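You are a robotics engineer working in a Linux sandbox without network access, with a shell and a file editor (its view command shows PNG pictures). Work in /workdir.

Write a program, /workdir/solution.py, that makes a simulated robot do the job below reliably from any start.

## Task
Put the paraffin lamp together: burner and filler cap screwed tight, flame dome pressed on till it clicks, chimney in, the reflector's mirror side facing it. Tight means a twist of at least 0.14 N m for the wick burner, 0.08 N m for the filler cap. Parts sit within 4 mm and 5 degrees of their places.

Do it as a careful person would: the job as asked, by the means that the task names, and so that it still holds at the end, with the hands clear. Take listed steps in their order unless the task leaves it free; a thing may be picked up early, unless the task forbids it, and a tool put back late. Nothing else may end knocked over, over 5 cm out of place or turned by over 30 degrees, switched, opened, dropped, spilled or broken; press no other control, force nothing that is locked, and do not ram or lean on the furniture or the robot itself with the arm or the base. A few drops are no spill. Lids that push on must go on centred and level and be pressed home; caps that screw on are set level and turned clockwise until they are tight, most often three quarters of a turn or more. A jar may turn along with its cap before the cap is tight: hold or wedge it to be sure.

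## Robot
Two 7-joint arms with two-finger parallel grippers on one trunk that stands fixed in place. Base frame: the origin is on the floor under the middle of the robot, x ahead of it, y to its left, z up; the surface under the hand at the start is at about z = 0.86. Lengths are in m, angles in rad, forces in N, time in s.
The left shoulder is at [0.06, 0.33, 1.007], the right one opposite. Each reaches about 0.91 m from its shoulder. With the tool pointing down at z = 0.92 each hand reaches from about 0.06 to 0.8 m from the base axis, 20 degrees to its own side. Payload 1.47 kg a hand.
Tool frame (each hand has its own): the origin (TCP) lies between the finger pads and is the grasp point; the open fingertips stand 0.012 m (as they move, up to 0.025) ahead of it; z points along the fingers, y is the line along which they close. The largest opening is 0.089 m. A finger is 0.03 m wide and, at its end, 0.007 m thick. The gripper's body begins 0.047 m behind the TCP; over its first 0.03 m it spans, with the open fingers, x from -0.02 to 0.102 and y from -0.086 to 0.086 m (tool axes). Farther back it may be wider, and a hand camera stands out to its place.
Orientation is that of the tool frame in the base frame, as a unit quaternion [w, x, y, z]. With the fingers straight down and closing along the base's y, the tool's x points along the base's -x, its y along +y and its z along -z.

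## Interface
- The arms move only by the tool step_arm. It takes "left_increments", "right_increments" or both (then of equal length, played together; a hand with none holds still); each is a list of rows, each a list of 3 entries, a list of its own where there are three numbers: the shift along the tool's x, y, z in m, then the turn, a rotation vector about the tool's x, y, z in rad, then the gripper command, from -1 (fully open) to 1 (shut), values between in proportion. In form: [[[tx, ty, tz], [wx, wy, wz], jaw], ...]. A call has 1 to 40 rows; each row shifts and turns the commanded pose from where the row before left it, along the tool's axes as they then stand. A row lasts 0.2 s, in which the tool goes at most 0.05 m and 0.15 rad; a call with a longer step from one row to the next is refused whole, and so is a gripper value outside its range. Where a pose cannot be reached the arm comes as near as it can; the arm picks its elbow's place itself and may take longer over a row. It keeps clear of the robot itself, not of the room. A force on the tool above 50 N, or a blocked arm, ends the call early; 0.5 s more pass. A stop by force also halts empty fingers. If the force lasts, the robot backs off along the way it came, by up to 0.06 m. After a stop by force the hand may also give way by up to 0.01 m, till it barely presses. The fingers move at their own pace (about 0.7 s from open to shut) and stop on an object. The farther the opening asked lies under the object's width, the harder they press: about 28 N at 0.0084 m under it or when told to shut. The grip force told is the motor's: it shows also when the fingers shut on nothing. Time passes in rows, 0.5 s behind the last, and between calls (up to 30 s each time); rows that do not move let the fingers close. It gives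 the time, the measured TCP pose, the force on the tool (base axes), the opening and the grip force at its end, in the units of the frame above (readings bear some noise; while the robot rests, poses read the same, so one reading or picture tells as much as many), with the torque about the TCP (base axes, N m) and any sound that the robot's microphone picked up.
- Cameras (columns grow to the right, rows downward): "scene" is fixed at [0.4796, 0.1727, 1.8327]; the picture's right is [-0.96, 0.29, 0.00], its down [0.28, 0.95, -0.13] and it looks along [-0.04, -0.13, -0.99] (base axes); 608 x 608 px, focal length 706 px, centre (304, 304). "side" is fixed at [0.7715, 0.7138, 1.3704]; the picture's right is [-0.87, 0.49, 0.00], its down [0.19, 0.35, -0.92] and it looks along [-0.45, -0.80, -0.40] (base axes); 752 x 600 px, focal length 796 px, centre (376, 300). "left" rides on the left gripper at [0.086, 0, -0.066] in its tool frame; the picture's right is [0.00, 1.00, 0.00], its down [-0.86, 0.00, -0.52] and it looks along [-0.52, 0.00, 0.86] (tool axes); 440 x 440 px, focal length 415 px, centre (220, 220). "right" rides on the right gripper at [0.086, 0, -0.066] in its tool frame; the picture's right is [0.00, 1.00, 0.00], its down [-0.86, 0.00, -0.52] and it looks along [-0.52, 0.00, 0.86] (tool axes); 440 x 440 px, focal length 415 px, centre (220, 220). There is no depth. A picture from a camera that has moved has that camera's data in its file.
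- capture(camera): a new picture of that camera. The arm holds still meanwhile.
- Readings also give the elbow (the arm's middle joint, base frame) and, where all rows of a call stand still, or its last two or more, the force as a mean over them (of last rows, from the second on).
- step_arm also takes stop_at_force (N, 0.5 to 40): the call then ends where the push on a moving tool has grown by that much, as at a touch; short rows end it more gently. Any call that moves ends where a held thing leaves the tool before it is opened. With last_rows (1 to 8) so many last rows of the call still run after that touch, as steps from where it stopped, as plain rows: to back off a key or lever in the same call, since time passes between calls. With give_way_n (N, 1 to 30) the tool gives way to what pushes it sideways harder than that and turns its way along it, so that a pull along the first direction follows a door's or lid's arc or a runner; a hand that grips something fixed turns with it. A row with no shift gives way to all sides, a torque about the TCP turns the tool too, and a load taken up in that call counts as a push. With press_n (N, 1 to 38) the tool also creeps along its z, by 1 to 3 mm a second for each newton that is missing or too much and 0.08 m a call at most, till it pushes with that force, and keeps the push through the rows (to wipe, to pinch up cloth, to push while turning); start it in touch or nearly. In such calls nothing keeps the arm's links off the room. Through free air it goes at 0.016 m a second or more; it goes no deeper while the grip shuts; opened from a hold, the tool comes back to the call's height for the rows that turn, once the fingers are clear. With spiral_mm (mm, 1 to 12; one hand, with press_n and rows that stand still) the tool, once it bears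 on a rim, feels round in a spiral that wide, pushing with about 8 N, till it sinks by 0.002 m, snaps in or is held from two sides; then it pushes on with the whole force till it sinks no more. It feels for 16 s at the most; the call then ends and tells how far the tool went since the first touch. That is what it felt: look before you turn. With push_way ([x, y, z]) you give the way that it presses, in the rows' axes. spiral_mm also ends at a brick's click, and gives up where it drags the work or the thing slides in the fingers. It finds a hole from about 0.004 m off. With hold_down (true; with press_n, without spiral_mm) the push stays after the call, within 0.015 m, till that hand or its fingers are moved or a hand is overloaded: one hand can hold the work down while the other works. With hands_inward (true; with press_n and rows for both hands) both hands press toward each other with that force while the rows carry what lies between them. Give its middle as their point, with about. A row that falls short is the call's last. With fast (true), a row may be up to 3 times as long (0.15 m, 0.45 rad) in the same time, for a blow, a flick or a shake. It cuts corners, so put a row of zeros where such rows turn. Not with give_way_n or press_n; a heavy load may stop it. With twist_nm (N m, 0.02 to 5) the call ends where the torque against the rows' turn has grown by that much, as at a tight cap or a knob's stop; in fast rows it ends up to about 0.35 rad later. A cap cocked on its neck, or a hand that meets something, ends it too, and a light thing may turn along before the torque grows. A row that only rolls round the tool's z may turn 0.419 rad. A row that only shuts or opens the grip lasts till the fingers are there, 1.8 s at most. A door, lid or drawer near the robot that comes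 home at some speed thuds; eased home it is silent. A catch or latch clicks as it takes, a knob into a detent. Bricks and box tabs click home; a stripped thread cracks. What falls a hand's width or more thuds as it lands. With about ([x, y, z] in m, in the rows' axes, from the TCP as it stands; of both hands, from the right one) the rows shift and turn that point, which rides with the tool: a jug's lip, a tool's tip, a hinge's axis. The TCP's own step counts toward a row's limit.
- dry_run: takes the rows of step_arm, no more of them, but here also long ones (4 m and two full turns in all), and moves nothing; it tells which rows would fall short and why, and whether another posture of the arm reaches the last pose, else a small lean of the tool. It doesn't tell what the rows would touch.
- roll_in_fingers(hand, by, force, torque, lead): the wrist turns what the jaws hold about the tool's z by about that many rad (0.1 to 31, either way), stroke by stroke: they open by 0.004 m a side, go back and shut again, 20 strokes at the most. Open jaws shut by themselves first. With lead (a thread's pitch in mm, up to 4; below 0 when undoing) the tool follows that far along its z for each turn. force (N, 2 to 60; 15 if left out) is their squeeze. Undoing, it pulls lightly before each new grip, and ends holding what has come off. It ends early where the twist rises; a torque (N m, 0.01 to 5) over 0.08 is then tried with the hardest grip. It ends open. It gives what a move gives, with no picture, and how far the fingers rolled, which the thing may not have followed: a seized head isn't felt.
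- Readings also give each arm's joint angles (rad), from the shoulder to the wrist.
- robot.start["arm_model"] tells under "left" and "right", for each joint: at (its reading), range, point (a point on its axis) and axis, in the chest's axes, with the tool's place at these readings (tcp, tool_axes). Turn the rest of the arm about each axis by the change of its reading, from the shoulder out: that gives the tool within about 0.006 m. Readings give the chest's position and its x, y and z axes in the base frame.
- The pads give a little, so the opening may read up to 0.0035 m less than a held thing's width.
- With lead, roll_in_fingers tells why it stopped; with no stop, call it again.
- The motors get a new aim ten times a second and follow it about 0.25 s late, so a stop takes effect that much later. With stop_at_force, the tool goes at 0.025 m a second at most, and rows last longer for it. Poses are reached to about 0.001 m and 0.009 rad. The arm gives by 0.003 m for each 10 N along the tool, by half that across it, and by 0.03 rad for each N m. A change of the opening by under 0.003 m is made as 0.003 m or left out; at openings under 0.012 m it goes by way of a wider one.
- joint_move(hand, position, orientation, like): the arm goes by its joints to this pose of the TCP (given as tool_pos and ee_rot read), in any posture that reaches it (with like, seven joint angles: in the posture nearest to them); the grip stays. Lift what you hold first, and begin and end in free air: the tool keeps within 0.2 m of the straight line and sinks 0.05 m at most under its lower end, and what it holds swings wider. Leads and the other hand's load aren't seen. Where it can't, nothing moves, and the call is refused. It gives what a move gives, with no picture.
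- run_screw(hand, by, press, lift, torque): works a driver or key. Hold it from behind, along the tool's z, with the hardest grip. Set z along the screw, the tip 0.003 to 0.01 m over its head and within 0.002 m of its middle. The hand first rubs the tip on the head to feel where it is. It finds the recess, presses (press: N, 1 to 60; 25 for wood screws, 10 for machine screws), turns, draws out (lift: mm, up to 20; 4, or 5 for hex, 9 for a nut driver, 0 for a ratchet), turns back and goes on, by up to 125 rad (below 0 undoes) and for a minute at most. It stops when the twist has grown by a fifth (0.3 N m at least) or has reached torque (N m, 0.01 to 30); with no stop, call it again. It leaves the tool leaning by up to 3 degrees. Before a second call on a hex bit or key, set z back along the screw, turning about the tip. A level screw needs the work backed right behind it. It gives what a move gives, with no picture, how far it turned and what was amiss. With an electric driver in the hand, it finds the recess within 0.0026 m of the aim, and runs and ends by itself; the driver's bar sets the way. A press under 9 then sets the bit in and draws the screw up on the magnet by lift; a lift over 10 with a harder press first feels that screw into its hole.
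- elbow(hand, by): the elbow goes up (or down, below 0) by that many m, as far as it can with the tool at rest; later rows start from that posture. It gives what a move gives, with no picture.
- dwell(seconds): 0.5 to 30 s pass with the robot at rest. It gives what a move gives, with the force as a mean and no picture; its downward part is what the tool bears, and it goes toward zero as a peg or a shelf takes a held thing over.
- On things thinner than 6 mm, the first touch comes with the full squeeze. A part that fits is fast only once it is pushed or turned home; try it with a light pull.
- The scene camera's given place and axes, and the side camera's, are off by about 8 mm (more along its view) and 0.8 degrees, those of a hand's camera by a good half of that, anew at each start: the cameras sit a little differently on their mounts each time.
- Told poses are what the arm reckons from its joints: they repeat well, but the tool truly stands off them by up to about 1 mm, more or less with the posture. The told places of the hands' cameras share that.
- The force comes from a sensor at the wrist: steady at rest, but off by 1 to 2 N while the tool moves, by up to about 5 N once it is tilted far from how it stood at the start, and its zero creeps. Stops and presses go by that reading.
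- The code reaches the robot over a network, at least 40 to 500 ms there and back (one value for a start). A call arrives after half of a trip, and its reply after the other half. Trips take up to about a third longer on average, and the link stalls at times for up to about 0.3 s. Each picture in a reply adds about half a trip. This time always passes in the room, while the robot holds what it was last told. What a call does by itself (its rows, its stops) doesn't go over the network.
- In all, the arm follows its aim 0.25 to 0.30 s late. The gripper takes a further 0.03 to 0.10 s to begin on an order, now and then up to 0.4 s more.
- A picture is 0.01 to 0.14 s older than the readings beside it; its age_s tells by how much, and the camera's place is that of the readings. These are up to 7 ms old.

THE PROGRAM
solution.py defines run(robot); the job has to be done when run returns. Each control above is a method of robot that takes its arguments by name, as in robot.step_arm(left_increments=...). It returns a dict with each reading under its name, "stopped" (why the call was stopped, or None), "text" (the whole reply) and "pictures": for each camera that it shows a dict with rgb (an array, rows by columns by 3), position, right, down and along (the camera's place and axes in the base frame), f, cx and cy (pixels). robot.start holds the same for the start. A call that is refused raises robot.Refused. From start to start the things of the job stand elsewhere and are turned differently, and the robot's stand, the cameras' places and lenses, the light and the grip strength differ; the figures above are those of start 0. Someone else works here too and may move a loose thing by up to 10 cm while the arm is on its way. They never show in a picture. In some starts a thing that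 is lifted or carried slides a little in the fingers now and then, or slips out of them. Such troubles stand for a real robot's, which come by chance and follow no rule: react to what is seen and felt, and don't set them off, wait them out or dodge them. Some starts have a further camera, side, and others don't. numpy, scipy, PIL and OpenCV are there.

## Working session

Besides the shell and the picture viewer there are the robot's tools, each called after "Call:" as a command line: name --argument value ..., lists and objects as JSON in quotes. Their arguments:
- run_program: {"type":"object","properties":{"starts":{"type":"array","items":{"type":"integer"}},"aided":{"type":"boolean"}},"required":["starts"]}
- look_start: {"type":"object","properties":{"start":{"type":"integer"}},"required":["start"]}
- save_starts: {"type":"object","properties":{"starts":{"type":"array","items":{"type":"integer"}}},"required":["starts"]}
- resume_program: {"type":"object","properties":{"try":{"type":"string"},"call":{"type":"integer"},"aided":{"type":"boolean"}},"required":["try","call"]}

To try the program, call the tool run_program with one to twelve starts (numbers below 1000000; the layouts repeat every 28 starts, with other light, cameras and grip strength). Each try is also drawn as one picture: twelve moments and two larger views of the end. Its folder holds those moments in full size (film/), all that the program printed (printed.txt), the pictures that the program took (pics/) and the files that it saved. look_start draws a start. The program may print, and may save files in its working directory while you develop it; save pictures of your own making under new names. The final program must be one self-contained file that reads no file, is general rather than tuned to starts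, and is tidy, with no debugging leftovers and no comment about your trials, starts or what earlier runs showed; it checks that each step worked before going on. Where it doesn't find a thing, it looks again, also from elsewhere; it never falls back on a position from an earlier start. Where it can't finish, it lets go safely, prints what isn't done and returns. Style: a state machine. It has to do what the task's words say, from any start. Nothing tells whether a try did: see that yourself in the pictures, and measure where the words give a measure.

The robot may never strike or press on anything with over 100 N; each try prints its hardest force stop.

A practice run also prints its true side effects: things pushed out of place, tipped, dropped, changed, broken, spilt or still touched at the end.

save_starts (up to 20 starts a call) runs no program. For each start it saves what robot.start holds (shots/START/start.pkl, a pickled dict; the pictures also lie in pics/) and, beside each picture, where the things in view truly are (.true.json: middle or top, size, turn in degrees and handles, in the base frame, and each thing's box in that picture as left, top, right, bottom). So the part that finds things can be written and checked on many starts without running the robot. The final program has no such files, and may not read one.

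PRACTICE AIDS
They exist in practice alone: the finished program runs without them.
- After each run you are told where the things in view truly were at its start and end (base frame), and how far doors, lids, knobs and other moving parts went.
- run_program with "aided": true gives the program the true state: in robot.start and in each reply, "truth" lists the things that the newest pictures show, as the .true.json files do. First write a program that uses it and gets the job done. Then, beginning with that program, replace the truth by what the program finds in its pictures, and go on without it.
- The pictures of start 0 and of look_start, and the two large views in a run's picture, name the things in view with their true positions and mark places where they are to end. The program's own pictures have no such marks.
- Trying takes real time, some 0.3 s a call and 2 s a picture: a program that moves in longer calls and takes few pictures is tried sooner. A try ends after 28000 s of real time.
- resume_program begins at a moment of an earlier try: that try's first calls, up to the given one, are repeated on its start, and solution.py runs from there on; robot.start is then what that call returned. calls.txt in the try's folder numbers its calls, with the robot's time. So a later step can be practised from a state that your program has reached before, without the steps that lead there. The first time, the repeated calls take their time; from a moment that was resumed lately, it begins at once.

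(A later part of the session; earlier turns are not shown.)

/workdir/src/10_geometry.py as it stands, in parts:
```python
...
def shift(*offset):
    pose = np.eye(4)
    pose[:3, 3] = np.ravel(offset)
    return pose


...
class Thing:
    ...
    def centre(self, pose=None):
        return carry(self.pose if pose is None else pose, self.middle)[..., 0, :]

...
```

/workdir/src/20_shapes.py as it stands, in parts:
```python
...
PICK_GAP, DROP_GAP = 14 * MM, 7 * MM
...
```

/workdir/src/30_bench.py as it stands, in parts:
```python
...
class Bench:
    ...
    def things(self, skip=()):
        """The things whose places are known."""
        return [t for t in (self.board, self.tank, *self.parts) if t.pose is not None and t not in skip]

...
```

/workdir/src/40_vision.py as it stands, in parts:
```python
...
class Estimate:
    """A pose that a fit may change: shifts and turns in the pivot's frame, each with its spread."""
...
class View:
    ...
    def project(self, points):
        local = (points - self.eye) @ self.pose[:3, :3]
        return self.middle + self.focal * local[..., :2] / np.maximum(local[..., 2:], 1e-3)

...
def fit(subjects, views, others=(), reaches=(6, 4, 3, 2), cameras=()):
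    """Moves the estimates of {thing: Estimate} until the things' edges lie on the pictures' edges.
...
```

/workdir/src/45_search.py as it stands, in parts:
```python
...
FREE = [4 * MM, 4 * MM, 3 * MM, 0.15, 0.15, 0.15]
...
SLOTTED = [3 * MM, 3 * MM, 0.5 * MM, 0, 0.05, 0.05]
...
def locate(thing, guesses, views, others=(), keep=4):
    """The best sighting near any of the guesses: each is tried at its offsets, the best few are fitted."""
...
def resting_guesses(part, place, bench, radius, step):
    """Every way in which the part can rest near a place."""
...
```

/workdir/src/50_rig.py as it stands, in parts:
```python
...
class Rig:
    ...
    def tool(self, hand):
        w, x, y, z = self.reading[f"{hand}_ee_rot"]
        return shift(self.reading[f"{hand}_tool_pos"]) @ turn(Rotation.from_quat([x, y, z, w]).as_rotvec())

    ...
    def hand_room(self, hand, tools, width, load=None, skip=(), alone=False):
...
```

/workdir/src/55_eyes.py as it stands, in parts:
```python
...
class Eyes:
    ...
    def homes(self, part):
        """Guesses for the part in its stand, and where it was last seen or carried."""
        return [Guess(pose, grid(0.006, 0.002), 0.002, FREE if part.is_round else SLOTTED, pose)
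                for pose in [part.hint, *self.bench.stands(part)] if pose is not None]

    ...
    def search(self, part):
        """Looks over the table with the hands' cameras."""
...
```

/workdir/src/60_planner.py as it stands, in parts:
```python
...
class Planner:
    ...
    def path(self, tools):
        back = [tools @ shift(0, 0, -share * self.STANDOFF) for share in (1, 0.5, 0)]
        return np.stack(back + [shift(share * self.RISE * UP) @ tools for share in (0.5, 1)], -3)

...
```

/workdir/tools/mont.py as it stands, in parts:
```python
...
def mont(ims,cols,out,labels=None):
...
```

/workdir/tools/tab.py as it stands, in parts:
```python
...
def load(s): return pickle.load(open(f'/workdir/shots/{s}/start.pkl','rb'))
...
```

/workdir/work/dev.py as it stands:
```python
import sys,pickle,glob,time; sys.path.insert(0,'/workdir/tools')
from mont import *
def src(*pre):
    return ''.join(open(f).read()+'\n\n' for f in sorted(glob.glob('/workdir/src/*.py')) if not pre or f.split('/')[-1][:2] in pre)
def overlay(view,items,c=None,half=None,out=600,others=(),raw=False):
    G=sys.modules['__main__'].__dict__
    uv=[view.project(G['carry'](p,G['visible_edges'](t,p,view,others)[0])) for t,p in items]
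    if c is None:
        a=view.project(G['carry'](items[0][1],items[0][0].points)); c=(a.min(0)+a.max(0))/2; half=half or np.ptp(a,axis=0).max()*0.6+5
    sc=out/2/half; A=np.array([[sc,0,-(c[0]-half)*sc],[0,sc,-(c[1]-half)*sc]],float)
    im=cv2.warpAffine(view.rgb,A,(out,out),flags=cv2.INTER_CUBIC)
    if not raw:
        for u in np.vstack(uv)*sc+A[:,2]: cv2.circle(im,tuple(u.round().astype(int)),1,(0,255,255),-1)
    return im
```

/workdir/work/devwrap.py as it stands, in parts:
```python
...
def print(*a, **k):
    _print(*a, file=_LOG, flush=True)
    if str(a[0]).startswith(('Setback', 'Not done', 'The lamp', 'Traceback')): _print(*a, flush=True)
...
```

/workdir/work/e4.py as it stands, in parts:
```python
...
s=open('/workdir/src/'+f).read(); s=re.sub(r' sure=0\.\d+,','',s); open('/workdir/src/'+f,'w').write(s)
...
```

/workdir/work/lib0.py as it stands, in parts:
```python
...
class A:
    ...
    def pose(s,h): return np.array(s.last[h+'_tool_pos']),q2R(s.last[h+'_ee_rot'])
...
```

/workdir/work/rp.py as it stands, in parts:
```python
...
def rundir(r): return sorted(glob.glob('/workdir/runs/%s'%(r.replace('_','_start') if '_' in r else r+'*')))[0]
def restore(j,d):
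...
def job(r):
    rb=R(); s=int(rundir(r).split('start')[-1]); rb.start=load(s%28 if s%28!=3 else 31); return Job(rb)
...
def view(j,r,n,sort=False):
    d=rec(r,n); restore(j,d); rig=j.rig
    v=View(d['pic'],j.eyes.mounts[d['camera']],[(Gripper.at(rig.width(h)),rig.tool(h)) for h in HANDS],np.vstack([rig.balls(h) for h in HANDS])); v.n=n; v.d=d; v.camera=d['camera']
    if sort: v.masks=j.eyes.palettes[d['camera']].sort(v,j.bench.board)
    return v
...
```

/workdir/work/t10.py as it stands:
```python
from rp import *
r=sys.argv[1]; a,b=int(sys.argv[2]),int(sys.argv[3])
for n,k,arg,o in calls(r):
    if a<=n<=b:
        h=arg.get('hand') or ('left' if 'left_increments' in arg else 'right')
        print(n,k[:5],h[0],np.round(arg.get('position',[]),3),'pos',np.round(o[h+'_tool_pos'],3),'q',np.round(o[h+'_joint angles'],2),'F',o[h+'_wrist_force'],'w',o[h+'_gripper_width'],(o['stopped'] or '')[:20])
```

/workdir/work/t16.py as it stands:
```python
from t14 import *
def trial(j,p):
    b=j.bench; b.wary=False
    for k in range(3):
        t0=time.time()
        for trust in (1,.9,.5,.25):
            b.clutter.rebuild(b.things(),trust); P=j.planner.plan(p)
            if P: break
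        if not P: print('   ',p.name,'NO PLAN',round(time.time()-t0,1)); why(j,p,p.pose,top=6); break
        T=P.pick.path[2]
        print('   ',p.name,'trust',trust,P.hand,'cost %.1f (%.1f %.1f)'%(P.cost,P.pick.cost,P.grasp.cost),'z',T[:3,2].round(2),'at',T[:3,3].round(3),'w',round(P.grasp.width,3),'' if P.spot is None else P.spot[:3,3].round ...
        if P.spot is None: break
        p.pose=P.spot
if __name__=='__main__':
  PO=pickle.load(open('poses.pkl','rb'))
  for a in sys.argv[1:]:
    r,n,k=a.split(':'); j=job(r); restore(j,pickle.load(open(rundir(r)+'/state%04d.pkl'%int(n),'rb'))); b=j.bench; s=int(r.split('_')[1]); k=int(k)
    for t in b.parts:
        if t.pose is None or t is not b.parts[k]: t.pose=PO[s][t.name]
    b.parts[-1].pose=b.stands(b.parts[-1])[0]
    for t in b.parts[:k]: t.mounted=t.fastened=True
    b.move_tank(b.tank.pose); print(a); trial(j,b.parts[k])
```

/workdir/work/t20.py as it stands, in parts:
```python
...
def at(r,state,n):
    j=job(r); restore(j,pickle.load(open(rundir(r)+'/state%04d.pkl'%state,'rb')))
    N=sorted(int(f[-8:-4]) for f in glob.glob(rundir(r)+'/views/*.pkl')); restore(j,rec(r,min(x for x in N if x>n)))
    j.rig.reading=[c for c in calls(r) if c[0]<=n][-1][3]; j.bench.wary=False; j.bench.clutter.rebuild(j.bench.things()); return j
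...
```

```bash
cd /workdir/runs; for s in 23 24 26; do echo "== $s"; sed -n '/CHOOSE/,$p' 018_start$s/log.txt | grep -v "plan None\|clearing None\|RECOVER\|SURVEY" | cut -c1-190 | head -42; done
```

```text
== 23
 198.7 CHOOSE reflector #84 (238 s real)
 198.7   plan ('right', 0.7, 'tool tilt 45', 'lean 45', 0.0137, None)
 198.7 PICK reflector #84 (239 s real)
 209.8   confirm #89 [0.6 1.4 0.1] at [0.645  0.1799 0.9508] tilt 2.0 | err [ 0.  -0.1  0.8] tt 2
 216.6   hold right 0.0136 part in tool [-74.2   4.8  93.2] [ 0.707  0.    -0.707]
 218.3 CARRY reflector #93 (259 s real)
 220.0   TEST: letting go at [0.6417 0.1346 1.0577]
Setback: the reflector slipped out.
 232.7   gone filler cap 102
 254.0   rejected reflector #110 at [0.6483 0.18   0.9504] tilt 0.0 | err [100.3  24.   57.4] tt 100
 273.4   shows reflector False [(114, 0.24), (118, 0.78)] at [0.5422 0.1424 0.8717] tilt 100.3 | err [ -5.8 -13.6 -21.3] tt 100
 280.4   shows reflector True [(114, 0.64), (118, 0.24), (121, 0.74)] at [0.5448 0.1606 0.8859] tilt 90.5 | err [-3.2  4.6 -7.1] tt 100
 300.1   rejected filler cap #129 at [0.587  0.1558 0.8805] tilt 1.2 | err [ 6.   1.8 -0.5] tt 0
 316.9   shows filler cap False [(133, 0.56), (137, 0.16)] at [ 0.4725 -0.3613  0.8684] tilt 77.0 | err [-108.5 -515.3  -12.6] tt 0
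 324.9   shows filler cap False [(133, 0.56), (137, 0.17), (141, 0.2)] at [ 0.4724 -0.3612  0.8693] tilt 77.0 | err [-108.6 -515.2  -11.7] tt 0
 339.1   shows filler cap False [(133, 0.56), (137, 0.16), (141, 0.2), (147, 0.12)] at [ 0.4727 -0.3612  0.8694] tilt 77.0 | err [-108.3 -515.2  -11.6] tt 0
 339.1   rejected filler cap #147 at [ 0.4792 -0.3483  0.8737] tilt 90.1 | err [-101.8 -502.3   -7.3] tt 0
 351.6   shows filler cap False [(150, 0.53), (153, 0.13)] at [ 0.6337 -0.3974  0.8751] tilt 95.0 | err [  52.7 -551.4   -5.9] tt 0
 360.6   shows filler cap False [(150, 0.44), (153, 0.14), (157, 0.55)] at [ 0.6337 -0.4024  0.8754] tilt 93.2 | err [  52.7 -556.4   -5.6] tt 0
 367.3   shows filler cap True [(150, 0.42), (153, 0.13), (157, 0.55), (161, 0.54)] at [ 0.6332 -0.3971  0.8753] tilt 92.8 | err [  52.2 -551.1   -5.7] tt 0
 367.3 CHOOSE reflector #161 (423 s real)
 367.3   plan ('left', 6.1, 'tool tilt 7', 'lean 90', 0.0196, array([ 0.38, -0.15,  1.  ]))
 367.3 PICK reflector #161 (429 s real)
 386.6   confirm #168 [ 1.  -2.7  0.2] at [0.5448 0.1606 0.8859] tilt 90.5 | err [-3.2  4.6 -7.1] tt 100
 393.6    #170 step_arm stop: TOUCH heard: None
Setback: the hand met something on its way to the reflector.
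 404.0 CHOOSE reflector #176 (464 s real)
 404.0   plan ('left', 6.3, 'tool tilt 7', 'lean 90', 0.0196, array([ 0.38, -0.15,  1.  ]))
 404.0 PICK reflector #176 (470 s real)
 418.7   confirm #181 None at [0.5445 0.1582 0.8859] tilt 90.5 | err [-2.5  2.2 -7.1] tt 100
Setback: the reflector has been moved.
 448.1   rejected reflector #194 at [0.6483 0.18   0.9504] tilt 0.0 | err [101.3  24.   57.4] tt 100
 465.3   shows reflector False [(197, 0.73), (201, 0.25)] at [0.5446 0.1596 0.8869] tilt 87.4 | err [-2.4  3.6 -6.1] tt 100
 472.7   shows reflector True [(197, 0.68), (201, 0.25), (204, 0.72)] at [0.5448 0.161  0.8865] tilt 90.0 | err [-2.2  5.  -6.5] tt 100
 472.7 CHOOSE reflector #204 (543 s real)
 472.7   plan ('left', 6.2, 'tool tilt 9', 'lean 90', 0.0196, array([ 0.38, -0.15,  1.  ]))
 472.7 PICK reflector #204 (550 s real)
 487.2   confirm #208 [-3.7 -2.1  0.3] at [0.5448 0.161  0.8865] tilt 90.0 | err [-2.2  5.  -6.5] tt 100
 493.0    #210 step_arm stop: TOUCH heard: None
Setback: the hand met something on its way to the reflector.
 502.7 CHOOSE reflector #216 (578 s real)
 502.7   plan ('left', 6.1, 'tool tilt 9', 'lean 90', 0.0196, array([ 0.38, -0.15,  1.  ]))
== 24
 183.5 CHOOSE reflector #93 (233 s real)
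 183.5   plan ('right', 0.6, 'tool tilt 45', 'lean 45', 0.0137, None)
 183.5 PICK reflector #93 (233 s real)
 192.3   confirm #98 [1.9 1.7 0.1] at [0.6443 0.1294 0.9507] tilt 1.7 | err [-0.7 -0.6  0.7] tt 2
 197.6   hold right 0.0135 part in tool [-74.2   4.8  93.2] [ 0.707  0.    -0.707]
 199.0 CARRY reflector #102 (251 s real)
 200.0   TEST: letting go at [0.6425 0.1031 1.0432]
 204.4 ALIGN reflector #107 (262 s real)
 222.1   measure 0.41 [(109, 0.65), (113, -0.0), (118, 0.46)] misfit [49.3 44.  16. ] at [ 0.6038 -0.053   1.0459] tilt 16.0 | err [  1.8 -33.   40.9] tt 14 | tank  err [-0.8 -0.  -0.7] tt 0
 233.8   measure 0.4 [(109, 0.56), (113, 0.09), (118, 0.44), (121, 0.33)] misfit [16.6 64.9 22. ] at [ 0.6036 -0.0377  1.0642] tilt 22.0 | err [  1.6 -17.7  59.2] tt 14 | tank  err [-0.8  0.
 255.0   measure 0.32 [(109, 0.51), (113, 0.07), (118, 0.34), (121, 0.37), (127, 0.06)] misfit [21.9 52.7 24. ] at [ 0.6037 -0.0352  1.0509] tilt 24.0 | err [  2.7 -16.2  45.9] tt 15 | tank 
Setback: the reflector is not to be made out in the fingers.
 255.0 SET_DOWN reflector #127 (394 s real)
 255.0 CARRY reflector #127 (394 s real)
 274.9 ALIGN reflector #132 (431 s real)
 290.6   measure 0.3 [(134, 0.52), (138, 0.03), (142, 0.1)] misfit [19.7 62.9 16.5] at [0.6458 0.1264 1.0101] tilt 16.5 | err [-0.2 33.4 62.1] tt 25 | tank  err [-0.7 -1.1 -0.7] tt 0
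 302.0   measure 0.25 [(134, 0.57), (138, -0.01), (142, 0.05), (146, 0.06)] misfit [17.  65.2 20.6] at [0.6454 0.1187 1.0106] tilt 20.6 | err [-0.6 25.7 63.6] tt 25 | tank  err [-0.7 -1.1 -0
 315.6   measure 0.29 [(134, 0.54), (138, 0.02), (142, 0.04), (146, 0.02), (150, 0.45)] misfit [18.9 60.5 16.2] at [0.6449 0.1264 1.0077] tilt 16.2 | err [-1.1 33.4 60.7] tt 25 | tank  err [
Setback: the reflector is not to be made out in the fingers.
 315.6 SET_DOWN reflector #150 (512 s real)
 315.6 CARRY reflector #150 (512 s real)
 330.4 ALIGN reflector #154 (538 s real)
 345.4   measure 0.3 [(156, 0.63), (160, 0.02), (164, 0.01)] misfit [44.1 39.4 12.2] at [0.6442 0.1023 0.9881] tilt 12.1 | err [-0.8  9.3 40.1] tt 25 | tank  err [-0.7 -1.1 -0.7] tt 0
 357.1   measure 0.25 [(156, 0.51), (160, 0.03), (164, 0.1), (168, 0.04)] misfit [20.9 64.9 16.4] at [0.6438 0.1285 1.0122] tilt 16.4 | err [-1.2 35.5 64.2] tt 25 | tank  err [-0.7 -1.1 -0.7
 371.8   measure 0.28 [(156, 0.44), (160, 0.11), (164, 0.07), (168, 0.08), (173, 0.43)] misfit [20.5 62.5 11.2] at [0.644  0.1342 1.0114] tilt 11.2 | err [-1.  41.2 64.4] tt 25 | tank  err [
Setback: the reflector is not to be made out in the fingers.
 371.8 SET_DOWN reflector #173 (624 s real)
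 371.8 CARRY reflector #173 (624 s real)
 388.0 ALIGN reflector #177 (649 s real)
 403.8   measure 0.32 [(179, 0.56), (183, 0.01), (187, 0.1)] misfit [15.7 63.1 12.8] at [0.6461 0.1274 1.0115] tilt 12.8 | err [ 0.1 34.4 63.5] tt 25 | tank  err [-0.7 -1.1 -0.7] tt 0
 415.8   measure 0.22 [(179, 0.52), (183, 0.01), (187, -0.01), (191, 0.07)] misfit [ 0.8 46.9  0.4] at [0.6451 0.1292 0.9973] tilt 0.3 | err [-0.9 36.2 49.3] tt 25 | tank  err [-0.7 -1.1 -0.
 430.4   measure 0.25 [(179, 0.52), (183, 0.01), (187, -0.0), (191, 0.06), (195, 0.35)] misfit [ 1.  46.9  0.3] at [0.6446 0.1293 0.9973] tilt 0.1 | err [-1.4 36.3 49.3] tt 25 | tank  err [-
Setback: the reflector is not to be made out in the fingers.
 430.4 SET_DOWN reflector #195 (733 s real)
 430.4 CARRY reflector #195 (733 s real)
 445.3 ALIGN reflector #198 (757 s real)
 461.2   measure 0.26 [(200, 0.57), (204, 0.02), (208, -0.06)] misfit [47.4 38.8 27.7] at [0.6433 0.1182 0.9802] tilt 27.7 | err [-0.7 25.2 33.2] tt 25 | tank  err [-0.7 -1.1 -0.7] tt 0
 472.7   measure 0.23 [(200, 0.53), (204, -0.02), (208, 0.02), (212, 0.08)] misfit [ 3.9 48.1  0.4] at [0.6427 0.1271 0.9985] tilt 0.3 | err [-1.3 34.1 51.5] tt 25 | tank  err [-0.7 -1.1 -0.
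 486.1   measure 0.17 [(200, 0.08), (204, 0.12), (208, 0.07), (212, 0.08), (216, 0.37)] misfit [18.1 64.6  8.7] at [0.6434 0.1361 1.0141] tilt 8.7 | err [-0.6 43.1 67.1] tt 25 | tank  err [-
Setback: the reflector is not to be made out in the fingers.
 486.1 SET_DOWN reflector #216 (846 s real)
 486.1 CARRY reflector #216 (846 s real)
== 26
 200.0 CHOOSE reflector #84 (239 s real)
 200.0   plan ('right', 0.5, 'tool tilt 30', 'lean 30', 0.0137, None)
 200.0 PICK reflector #84 (240 s real)
 208.8   confirm #89 [ 1.3 -1.2  0.2] at [0.6445 0.08   0.9506] tilt 1.7 | err [-0.5  0.   0.6] tt 2
 215.7   hold right 0.0136 part in tool [-52.5   4.8 109.9] [ 0.5    0.    -0.866]
 217.5 CARRY reflector #93 (260 s real)
 219.0   TEST: letting go at [0.6363 0.0086 1.0759]
Setback: the reflector slipped out.
 239.6   rejected reflector #105 at [0.6481 0.0796 0.9504] tilt 0.0 | err [135.1  25.6  53.4] tt 73
 261.3   shows reflector False [(109, 0.5), (113, 0.3)] at [0.4817 0.0171 0.888 ] tilt 97.4 | err [-31.3 -36.9  -9. ] tt 73
 268.8   rejected reflector #116 at [0.4952 0.0051 0.9333] tilt 106.6 | err [-17.8 -48.9  36.3] tt 73
 286.9   rejected reflector #123 at [ 0.614  -0.0969  0.9338] tilt 90.9 | err [ 101.  -150.9   36.8] tt 73
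 302.4   shows reflector False [(126, 0.55), (130, 0.37)] at [ 0.4612 -0.0945  0.8664] tilt 89.6 | err [ -51.8 -148.5  -30.6] tt 73
 310.6   shows reflector True [(126, 0.53), (130, 0.37), (133, 0.44)] at [ 0.4614 -0.0989  0.8681] tilt 89.9 | err [ -51.6 -152.9  -28.9] tt 73
 310.6 CHOOSE reflector #133 (375 s real)
Setback: no hand can get at the reflector.
 347.2 CHOOSE reflector #148 (413 s real)
Setback: no hand can get at the reflector.
 375.4 CHOOSE reflector #162 (442 s real)
Setback: no hand can get at the reflector.
 404.7 CHOOSE reflector #177 (473 s real)
Setback: no hand can get at the reflector.
 434.8 CHOOSE reflector #192 (505 s real)
Setback: no hand can get at the reflector.
 464.3 CHOOSE reflector #206 (536 s real)
Setback: no hand can get at the reflector.
 494.7 CHOOSE reflector #221 (568 s real)
Setback: no hand can get at the reflector.
 526.0 CHOOSE reflector #236 (599 s real)
Setback: no hand can get at the reflector.
 557.3 CHOOSE wick burner #251 (630 s real)
```

```bash
cd /workdir/runs; for s in 25 32 33; do echo "== $s"; sed -n '/TEST/,$p' 018_start$s/log.txt | grep  "TEST\|True\|Setback\|plan (\|hold\|confirm\|gone" | cut -c1-170 | head -26; done; sed -n '/#216/,$p' 018_start23/log.txt | grep  "TEST\|True\|Setback\|plan (\|hold\|confirm\|gone" | cut -c1-170 | head -16
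```

```text
== 25
 187.2   TEST: letting go at [0.5924 0.1078 1.0566]
Setback: the reflector slipped out.
 195.8   gone chimney 96
 225.2   shows reflector True [(105, 0.76), (109, 0.71)] at [0.5617 0.0905 0.8794] tilt 90.1 | err [-0.3 -0.5  0.4] tt 90
Setback: the chimney is not to be found.
 698.4   plan ('left', 5.5, 'tool tilt 1', 'lean 90', 0.0196, array([ 0.38, -0.15,  1.  ]))
 711.0   confirm #354 [-1.4  0.9  1.2] at [0.5617 0.0905 0.8794] tilt 90.1 | err [-0.3 -0.5  0.4] tt 90
 717.7   hold left 0.02 part in tool [100.  -0.  23.] [-1.  0.  0.]
Setback: no hand can get at the reflector.
 765.1   shows reflector True [(376, 0.69), (381, 0.82)] at [ 0.2996 -0.0798  0.8683] tilt 90.2 | err [-0.4  0.2  1.3] tt 90
 827.5   plan ('left', 5.5, 'tool tilt 0', 'lean 90', 0.0196, array([ 0.38, -0.15,  1.  ]))
 843.7   confirm #418 [0.5 0.1 0.8] at [ 0.2996 -0.0798  0.8683] tilt 90.2 | err [-0.4  0.2  1.3] tt 90
Setback: the fingers missed the reflector.
 886.9   shows reflector True [(433, 0.76), (438, 0.83)] at [ 0.2998 -0.0987  0.868 ] tilt 90.1 | err [-0.2  0.3  1. ] tt 90
 962.8   plan ('left', 5.5, 'tool tilt 0', 'lean 90', 0.0196, array([ 0.38, -0.15,  1.  ]))
 976.0   confirm #479 [0.7 0.2 0.8] at [ 0.2998 -0.0987  0.868 ] tilt 90.1 | err [-0.2  0.3  1. ] tt 90
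 981.9   hold left 0.02 part in tool [100.   0.  23.] [-1. -0.  0.]
Setback: no hand can get at the reflector.
1025.0   shows reflector True [(500, 0.68), (504, 0.83)] at [ 0.2996 -0.0801  0.8682] tilt 90.1 | err [-0.4 -0.1  1.2] tt 90
1045.2   plan ('left', 5.5, 'tool tilt 0', 'lean 90', 0.0196, array([ 0.38, -0.15,  1.  ]))
1053.2   confirm #517 [0.3 0.2 0.8] at [ 0.2996 -0.0801  0.8682] tilt 90.1 | err [-0.4 -0.1  1.2] tt 90
1059.1   hold left 0.02 part in tool [100.   0.  23.] [-1. -0.  0.]
Setback: no hand can get at the reflector.
1103.6   shows reflector True [(538, 0.68), (543, 0.82)] at [ 0.3    -0.0797  0.8683] tilt 90.2 | err [-0.   0.3  1.3] tt 90
1126.9   plan ('left', 5.5, 'tool tilt 0', 'lean 90', 0.0196, array([ 0.38, -0.15,  1.  ]))
1135.0   confirm #557 [ 0.8 -0.   0.8] at [ 0.3    -0.0797  0.8683] tilt 90.2 | err [-0.   0.3  1.3] tt 90
== 32
 205.9   TEST: letting go at [0.6325 0.0673 1.0804]
Setback: the reflector slipped out.
 215.1   gone filler cap 104
 246.7   shows reflector True [(112, 0.79), (116, 0.6), (119, 0.85)] at [0.5171 0.0989 0.8902] tilt 76.8 | err [-1.9  1.9  2.2] tt 76
Setback: the filler cap is not to be found.
 632.6   plan ('left', 5.2, 'tool tilt 13', 'lean 90', 0.0196, array([ 0.38, -0.15,  1.  ]))
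 646.8   confirm #340 [ 3.2 -1.9  0.9] at [0.5171 0.0989 0.8902] tilt 76.8 | err [-1.9  1.9  2.2] tt 76
 653.5   hold left 0.02 part in tool [100.   0.  23.] [-1. -0.  0.]
Setback: no hand can get at the reflector.
 694.3   shows reflector True [(360, 0.79), (364, 0.82)] at [ 0.3423 -0.0406  0.8681] tilt 89.5 | err [-0.7  0.4  1.1] tt 90
 694.3   plan ('left', 5.5, 'tool tilt 1', 'lean 90', 0.0196, array([ 0.38, -0.15,  1.  ]))
 708.5   confirm #371 [0.6 0.5 0.6] at [ 0.3423 -0.0406  0.8681] tilt 89.5 | err [-0.7  0.4  1.1] tt 90
 714.5   hold left 0.02 part in tool [100.   0.  23.] [-1. -0.  0.]
Setback: no hand can get at the reflector.
 756.8   shows reflector True [(390, 0.79), (394, 0.83)] at [ 0.3406 -0.0411  0.8682] tilt 89.7 | err [ 0.6 -0.1  1.2] tt 90
 756.8   plan ('left', 5.5, 'tool tilt 1', 'lean 90', 0.0196, array([ 0.38, -0.15,  1.  ]))
 771.4   confirm #401 [-0.   0.6  0.6] at [ 0.3406 -0.0411  0.8682] tilt 89.7 | err [ 0.6 -0.1  1.2] tt 90
Setback: the fingers missed the reflector.
 830.5   shows reflector True [(425, 0.81), (430, 0.84)] at [ 0.3009 -0.104   0.8687] tilt 89.8 | err [-1.1  1.   1.7] tt 90
 851.7   plan ('left', 5.4, 'tool tilt 0', 'lean 90', 0.0196, array([ 0.38, -0.15,  1.  ]))
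 866.1   confirm #447 [ 1.4 -0.2  0.8] at [ 0.3009 -0.104   0.8687] tilt 89.8 | err [-1.1  1.   1.7] tt 90
Setback: the fingers missed the reflector.
 923.4   shows reflector True [(471, 0.81), (476, 0.84)] at [ 0.3015 -0.0878  0.8692] tilt 89.8 | err [-1.5  1.2  2.2] tt 90
 923.4   plan ('left', 5.4, 'tool tilt 0', 'lean 90', 0.0196, array([ 0.38, -0.15,  1.  ]))
 931.2   confirm #480 [ 1.5 -0.8  0.6] at [ 0.3015 -0.0878  0.8692] tilt 89.8 | err [-1.5  1.2  2.2] tt 90
Setback: the fingers missed the reflector.
== 33
 182.0   TEST: letting go at [0.5839 0.1556 1.0846]
Setback: the reflector slipped out.
Setback: the reflector is not to be found.
 407.5   shows reflector True [(213, 0.61), (217, 0.42)] at [0.4109 0.0847 0.8643] tilt 92.3 | err [  55.9 -184.3   -3.7] tt 90
Setback: no hand can get at the reflector.
Setback: no hand can get at the reflector.
Setback: no hand can get at the reflector.
Setback: no hand can get at the reflector.
Setback: no hand can get at the reflector.
Setback: no hand can get at the reflector.
Setback: no hand can get at the reflector.
 502.7   plan ('left', 6.1, 'tool tilt 9', 'lean 90', 0.0196, array([ 0.38, -0.15,  1.  ]))
 517.7   confirm #221 [ 1.6 -0.1  0.4] at [0.5445 0.1586 0.8865] tilt 90.0 | err [-2.5  2.6 -6.5] tt 100
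 524.7   hold left 0.02 part in tool [100.   0.  23.] [-1. -0.  0.]
Setback: no hand can get at the reflector.
 549.1   gone chimney 236
 572.7   shows reflector True [(241, 0.74), (246, 0.85)] at [0.3442 0.039  0.8691] tilt 90.3 | err [-0.8  0.   2.1] tt 90
 607.4   shows chimney True [(255, 0.57), (259, 0.61)] at [0.4901 0.3722 0.8872] tilt 96.4 | err [0.1 0.2 0.2] tt 96
 607.4   plan ('right', 5.6, 'tool tilt 0', 'lean 90', 0.0196, array([0.38, 0.  , 1.  ]))
 622.6   confirm #265 [1.4 0.2 0.7] at [0.3442 0.039  0.8691] tilt 90.3 | err [-0.8  0.   2.1] tt 90
Setback: the fingers missed the reflector.
 667.9   shows reflector True [(280, 0.72), (285, 0.85)] at [0.3453 0.0212 0.8692] tilt 90.5 | err [-0.7  0.2  2.2] tt 90
 667.9   plan ('right', 5.6, 'tool tilt 0', 'lean 90', 0.0196, array([0.38, 0.  , 1.  ]))
 676.5   confirm #289 [0.4 0.2 0.8] at [0.3453 0.0212 0.8692] tilt 90.5 | err [-0.7  0.2  2.2] tt 90
Setback: the fingers missed the reflector.
 719.9   shows reflector True [(304, 0.73), (309, 0.85)] at [0.3443 0.0383 0.8694] tilt 90.4 | err [-1.7 -0.7  2.4] tt 90
 719.9   plan ('right', 5.6, 'tool tilt 1', 'lean 90', 0.0196, array([0.38, 0.  , 1.  ]))
```

```bash
cd /workdir/work; export OMP_NUM_THREADS=1; cat > mv.py <<'E'
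from rp import *
# usage: mv.py cols size run:n[:zoom[:part]] ...
ims=[]; J={}; A=sys.argv[3:]
for a in A:
    r,n,*z=a.split(':'); j=J.setdefault(r,None) or job(r); J[r]=j; v=view(j,r,int(n)); T=j.bench.things(); S=v.rgb.shape[0]
    c=np.array(v.rgb.shape[:2])/2
    if len(z)>1: c=v.project(np.array([[t for k,t in v.d['truth'].items() if z[1] in k][0]['centre']]))[0]
    ims.append(overlay(v,[(t,t.pose) for t in T],c,S/2/abs(float(z[0]) if z else 1),out=int(sys.argv[2]),others=T,raw=not(z and float(z[0])<0)))
mont(ims,int(sys.argv[1]),'m.png',A)
E
python mv.py 4 420 018_23:102:3:cap 018_23:118 018_23:129 018_23:157 018_23:161 018_26:109 018_26:113 018_26:126 018_26:133 018_24:113 018_33:109 018_33:113 2>&1 | tail -1; ls ../runs/018_start33/views | sed -n 20,30p
```

```text
0073.pkl
0077.pkl
0081.pkl
0086.pkl
0092.pkl
0104.pkl
0109.pkl
0113.pkl
0116.pkl
0120.pkl
0124.pkl
```

View /workdir/work/m.png

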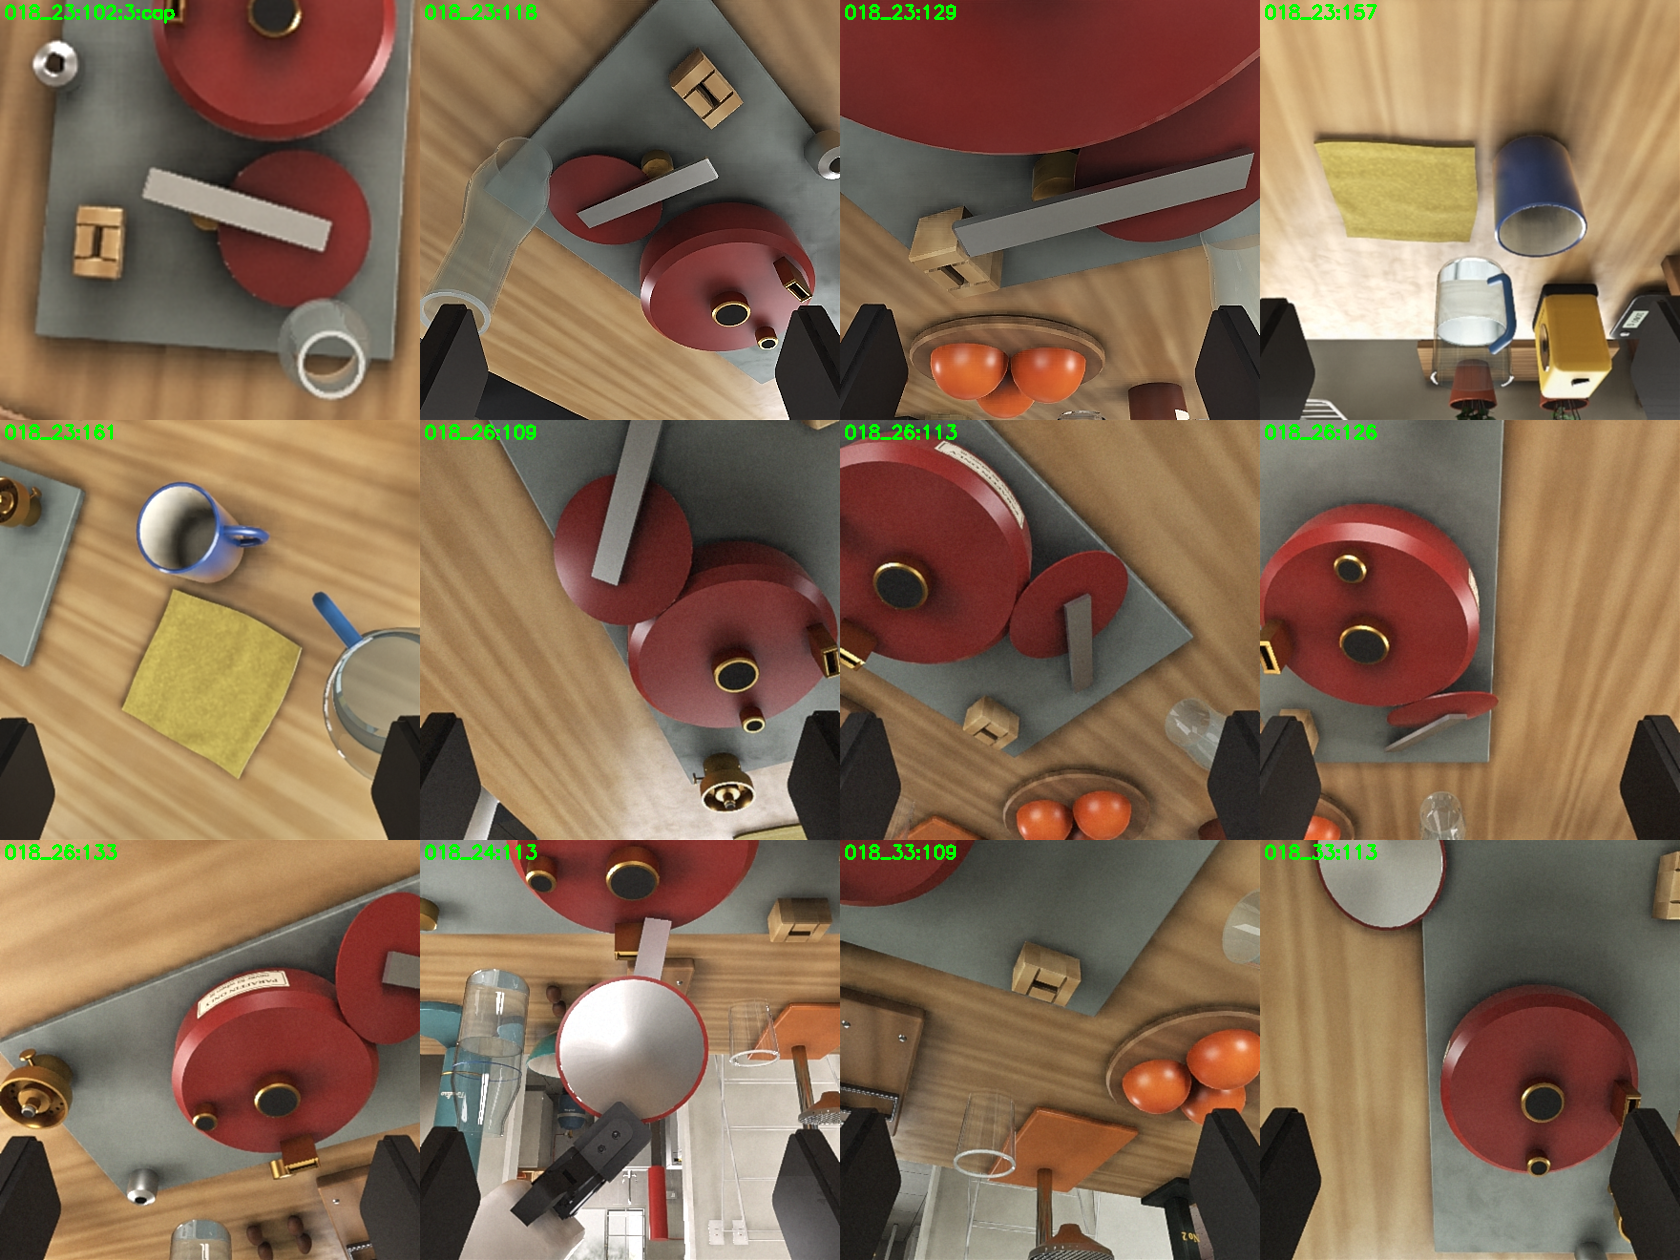

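```bash
cd /workdir/work; export OMP_NUM_THREADS=1; grep -A7 "hold left" ../runs/018_start32/log.txt | head -9 | cut -c1-150; cat > t23.py <<'E'
from t17 import *
r='018_32'; n=int(sys.argv[1]); j=job(r); restore(j,pickle.load(open(rundir(r)+'/state%04d.pkl'%n,'rb'))); b=j.bench; b.wary=False; p=b.parts[-1]; rig=j.rig
print(rig.tool('left'),p.pose)
for n,g in enumerate(p.grasps):
  if g.width<0.019 and n%3==0:
    P=j.planner.path(p.pose@g.pose); print(n,round(g.width*1000),P[2,:3,2].round(1),(rig.hand_room('right',P,g.width+PICK_GAP,skip=[p])*1000).round(0))
E
python t23.py $(grep -A3 "hold left" ../runs/018_start32/log.txt | grep -m1 CHOOSE | sed 's/.*#//;s/ .*//'); python t10.py 018_32 403 405; python t10.py 018_32 449 451
```

```text
 202.9   hold left 0.0135 part in tool [-52.5  -4.8 109.9] [ 0.5    0.    -0.866]
 204.5 CARRY reflector #96 (250 s real)
 205.9   TEST: letting go at [0.6325 0.0673 1.0804]
 207.3    #98 step_arm stop: None heard: thud, thud
Setback: the reflector slipped out.
 208.7 RECOVER reflector #99 (256 s real)
 210.1 SURVEY reflector #100 (257 s real)
 215.1   gone filler cap 104
--
[[ 0.      0.7081 -0.7061  0.3965]
 [ 0.     -0.7061 -0.7081 -0.1336]
 [-1.      0.      0.      1.1446]
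 [ 0.      0.      0.      1.    ]] [[ 0.7061 -0.7081 -0.      0.3803]
 [ 0.7081  0.7061 -0.     -0.1499]
 [ 0.     -0.      1.      1.0446]
 [ 0.      0.      0.      1.    ]]
0 14 [ 0.7 -0.7  0. ] [ 12. -18. -23. -23.  -1.]
3 14 [ 0.7 -0.7 -0.3] [ 12. -17. -22. -19.  -0.]
6 14 [ 0.5 -0.5 -0.7] [ 15. -15. -23. -17.  -0.]
9 14 [ 0.4 -0.4 -0.9] [ 17. -12. -21. -21.   2.]
12 14 [ 0.  0. -1.] [ 24.  -6. -21. -14.   9.]
15 14 [-0.2  0.2 -1. ] [ 20. -10. -23. -18.   5.]
18 14 [-0.5  0.5 -0.7] [ 15. -15. -23. -17.  -0.]
21 14 [-0.6  0.6 -0.5] [ 12. -18. -22. -19.  -0.]
24 14 [-0.7  0.7 -0. ] [ 12. -18. -23. -23.  -1.]
27 7 [ 0.7 -0.7  0. ] [ 38.  12. -18. -18.   0.]
30 7 [ 0.6 -0.6 -0.5] [ 41.  12. -18.  -5.  15.]
33 7 [ 0.5 -0.5 -0.7] [ 44.  14. -16.   1.  22.]
36 7 [ 0.2 -0.2 -1. ] [ 48.  19. -11.  11.  34.]
39 7 [ 0.  0. -1.] [47. 23. -7. 16. 38.]
42 7 [-0.4  0.4 -0.9] [ 46.  16. -13.   6.  28.]
45 7 [-0.5  0.5 -0.7] [ 44.  14. -16.   1.  22.]
48 7 [-0.7  0.7 -0.3] [ 39.  11. -18. -11.   8.]
51 7 [-0.7  0.7 -0. ] [ 38.  12. -18. -18.   0.]
403 step_ l [] pos [ 0.319 -0.041  0.896] q [ 0.84  0.04  0.12  2.21 -0.01  0.91  0.96] F [0.3, 0.5, -0.9] w 0.0335 
404 step_ l [] pos [ 0.32  -0.041  0.896] q [ 0.84  0.04  0.12  2.21 -0.01  0.91  0.96] F [0.5, 0.3, -1.1] w 0.0 
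405 step_ l [] pos [ 0.32  -0.041  0.896] q [ 0.84  0.04  0.12  2.21 -0.01  0.91  0.96] F [0.6, 0.3, -1.0] w 0.034 
449 step_ l [] pos [ 0.28  -0.104  0.897] q [ 0.88  0.14  0.22  2.09 -0.03  0.92  1.12] F [0.3, 0.7, -1.0] w 0.0335 
450 step_ l [] pos [ 0.28  -0.104  0.897] q [ 0.88  0.14  0.22  2.09 -0.03  0.92  1.12] F [0.1, 0.6, 0.6] w 0.0 
451 step_ l [] pos [ 0.28  -0.104  0.898] q [ 0.89  0.14  0.22  2.09 -0.04  0.92  1.12] F [0.3, 0.6, 0.3] w 0.034 
```

```bash
cd /workdir/work; export OMP_NUM_THREADS=1; cat > d1.py <<'E'
from rp import *
import re
out=[]; D=sorted(glob.glob('/workdir/runs/01[5-8]_start*'))[int(sys.argv[1])::2]
for d in D:
    r=d.split('/')[-1].replace('start',''); 
    if not glob.glob(d+'/log.txt') or not glob.glob(d+'/views/*'): continue
    j=job(r)
    for l in open(d+'/log.txt'):
        m=re.search(r'shows (.*) (True|False) (\[\(.*\)\]) at \[(.*?)\] tilt (\S+) \| err \[(.*?)\]',l)
        if not m: continue
        name,res,vs,c,tilt,err=m.groups(); vs=eval(vs); c=np.array(c.split(),float); err=np.array(err.split(),float)/1000
        if sorted(a for _,a in vs)[-2]<0.3: continue
        p=[t for t in j.bench.parts if t.name==name][0]
        try: V=[view(j,r,n,True) for n,_ in vs]
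        except Exception as e: print(r,e); continue
        b=j.bench; O=b.things([p]); G=resting_guesses(p,c,b,0.008,0.002)+[g for g in j.eyes.homes(p) if norm(p.centre(g.pose)-c)<0.05]
        seen=locate(p,G,V,O,keep=6); e=seen.estimate if np.array_equal(seen.estimate.sigma,SLOTTED) else Estimate(FREE,seen.pose,shift(p.centre(seen.pose)))
        fit({p:e},V,O,(3,2),['slack'])
        out.append(dict(r=r,name=name,views=[n for n,_ in vs],slack=[v.slack.change for v in V],pose=e.pose,err=norm(p.centre(e.pose)-(c-err))))
pickle.dump(out,open('shows%s.pkl'%sys.argv[1],'wb')); print(len(out))
E
(python d1.py 0 & python d1.py 1; wait) 2>&1 | tail
```

```text
86
94
```

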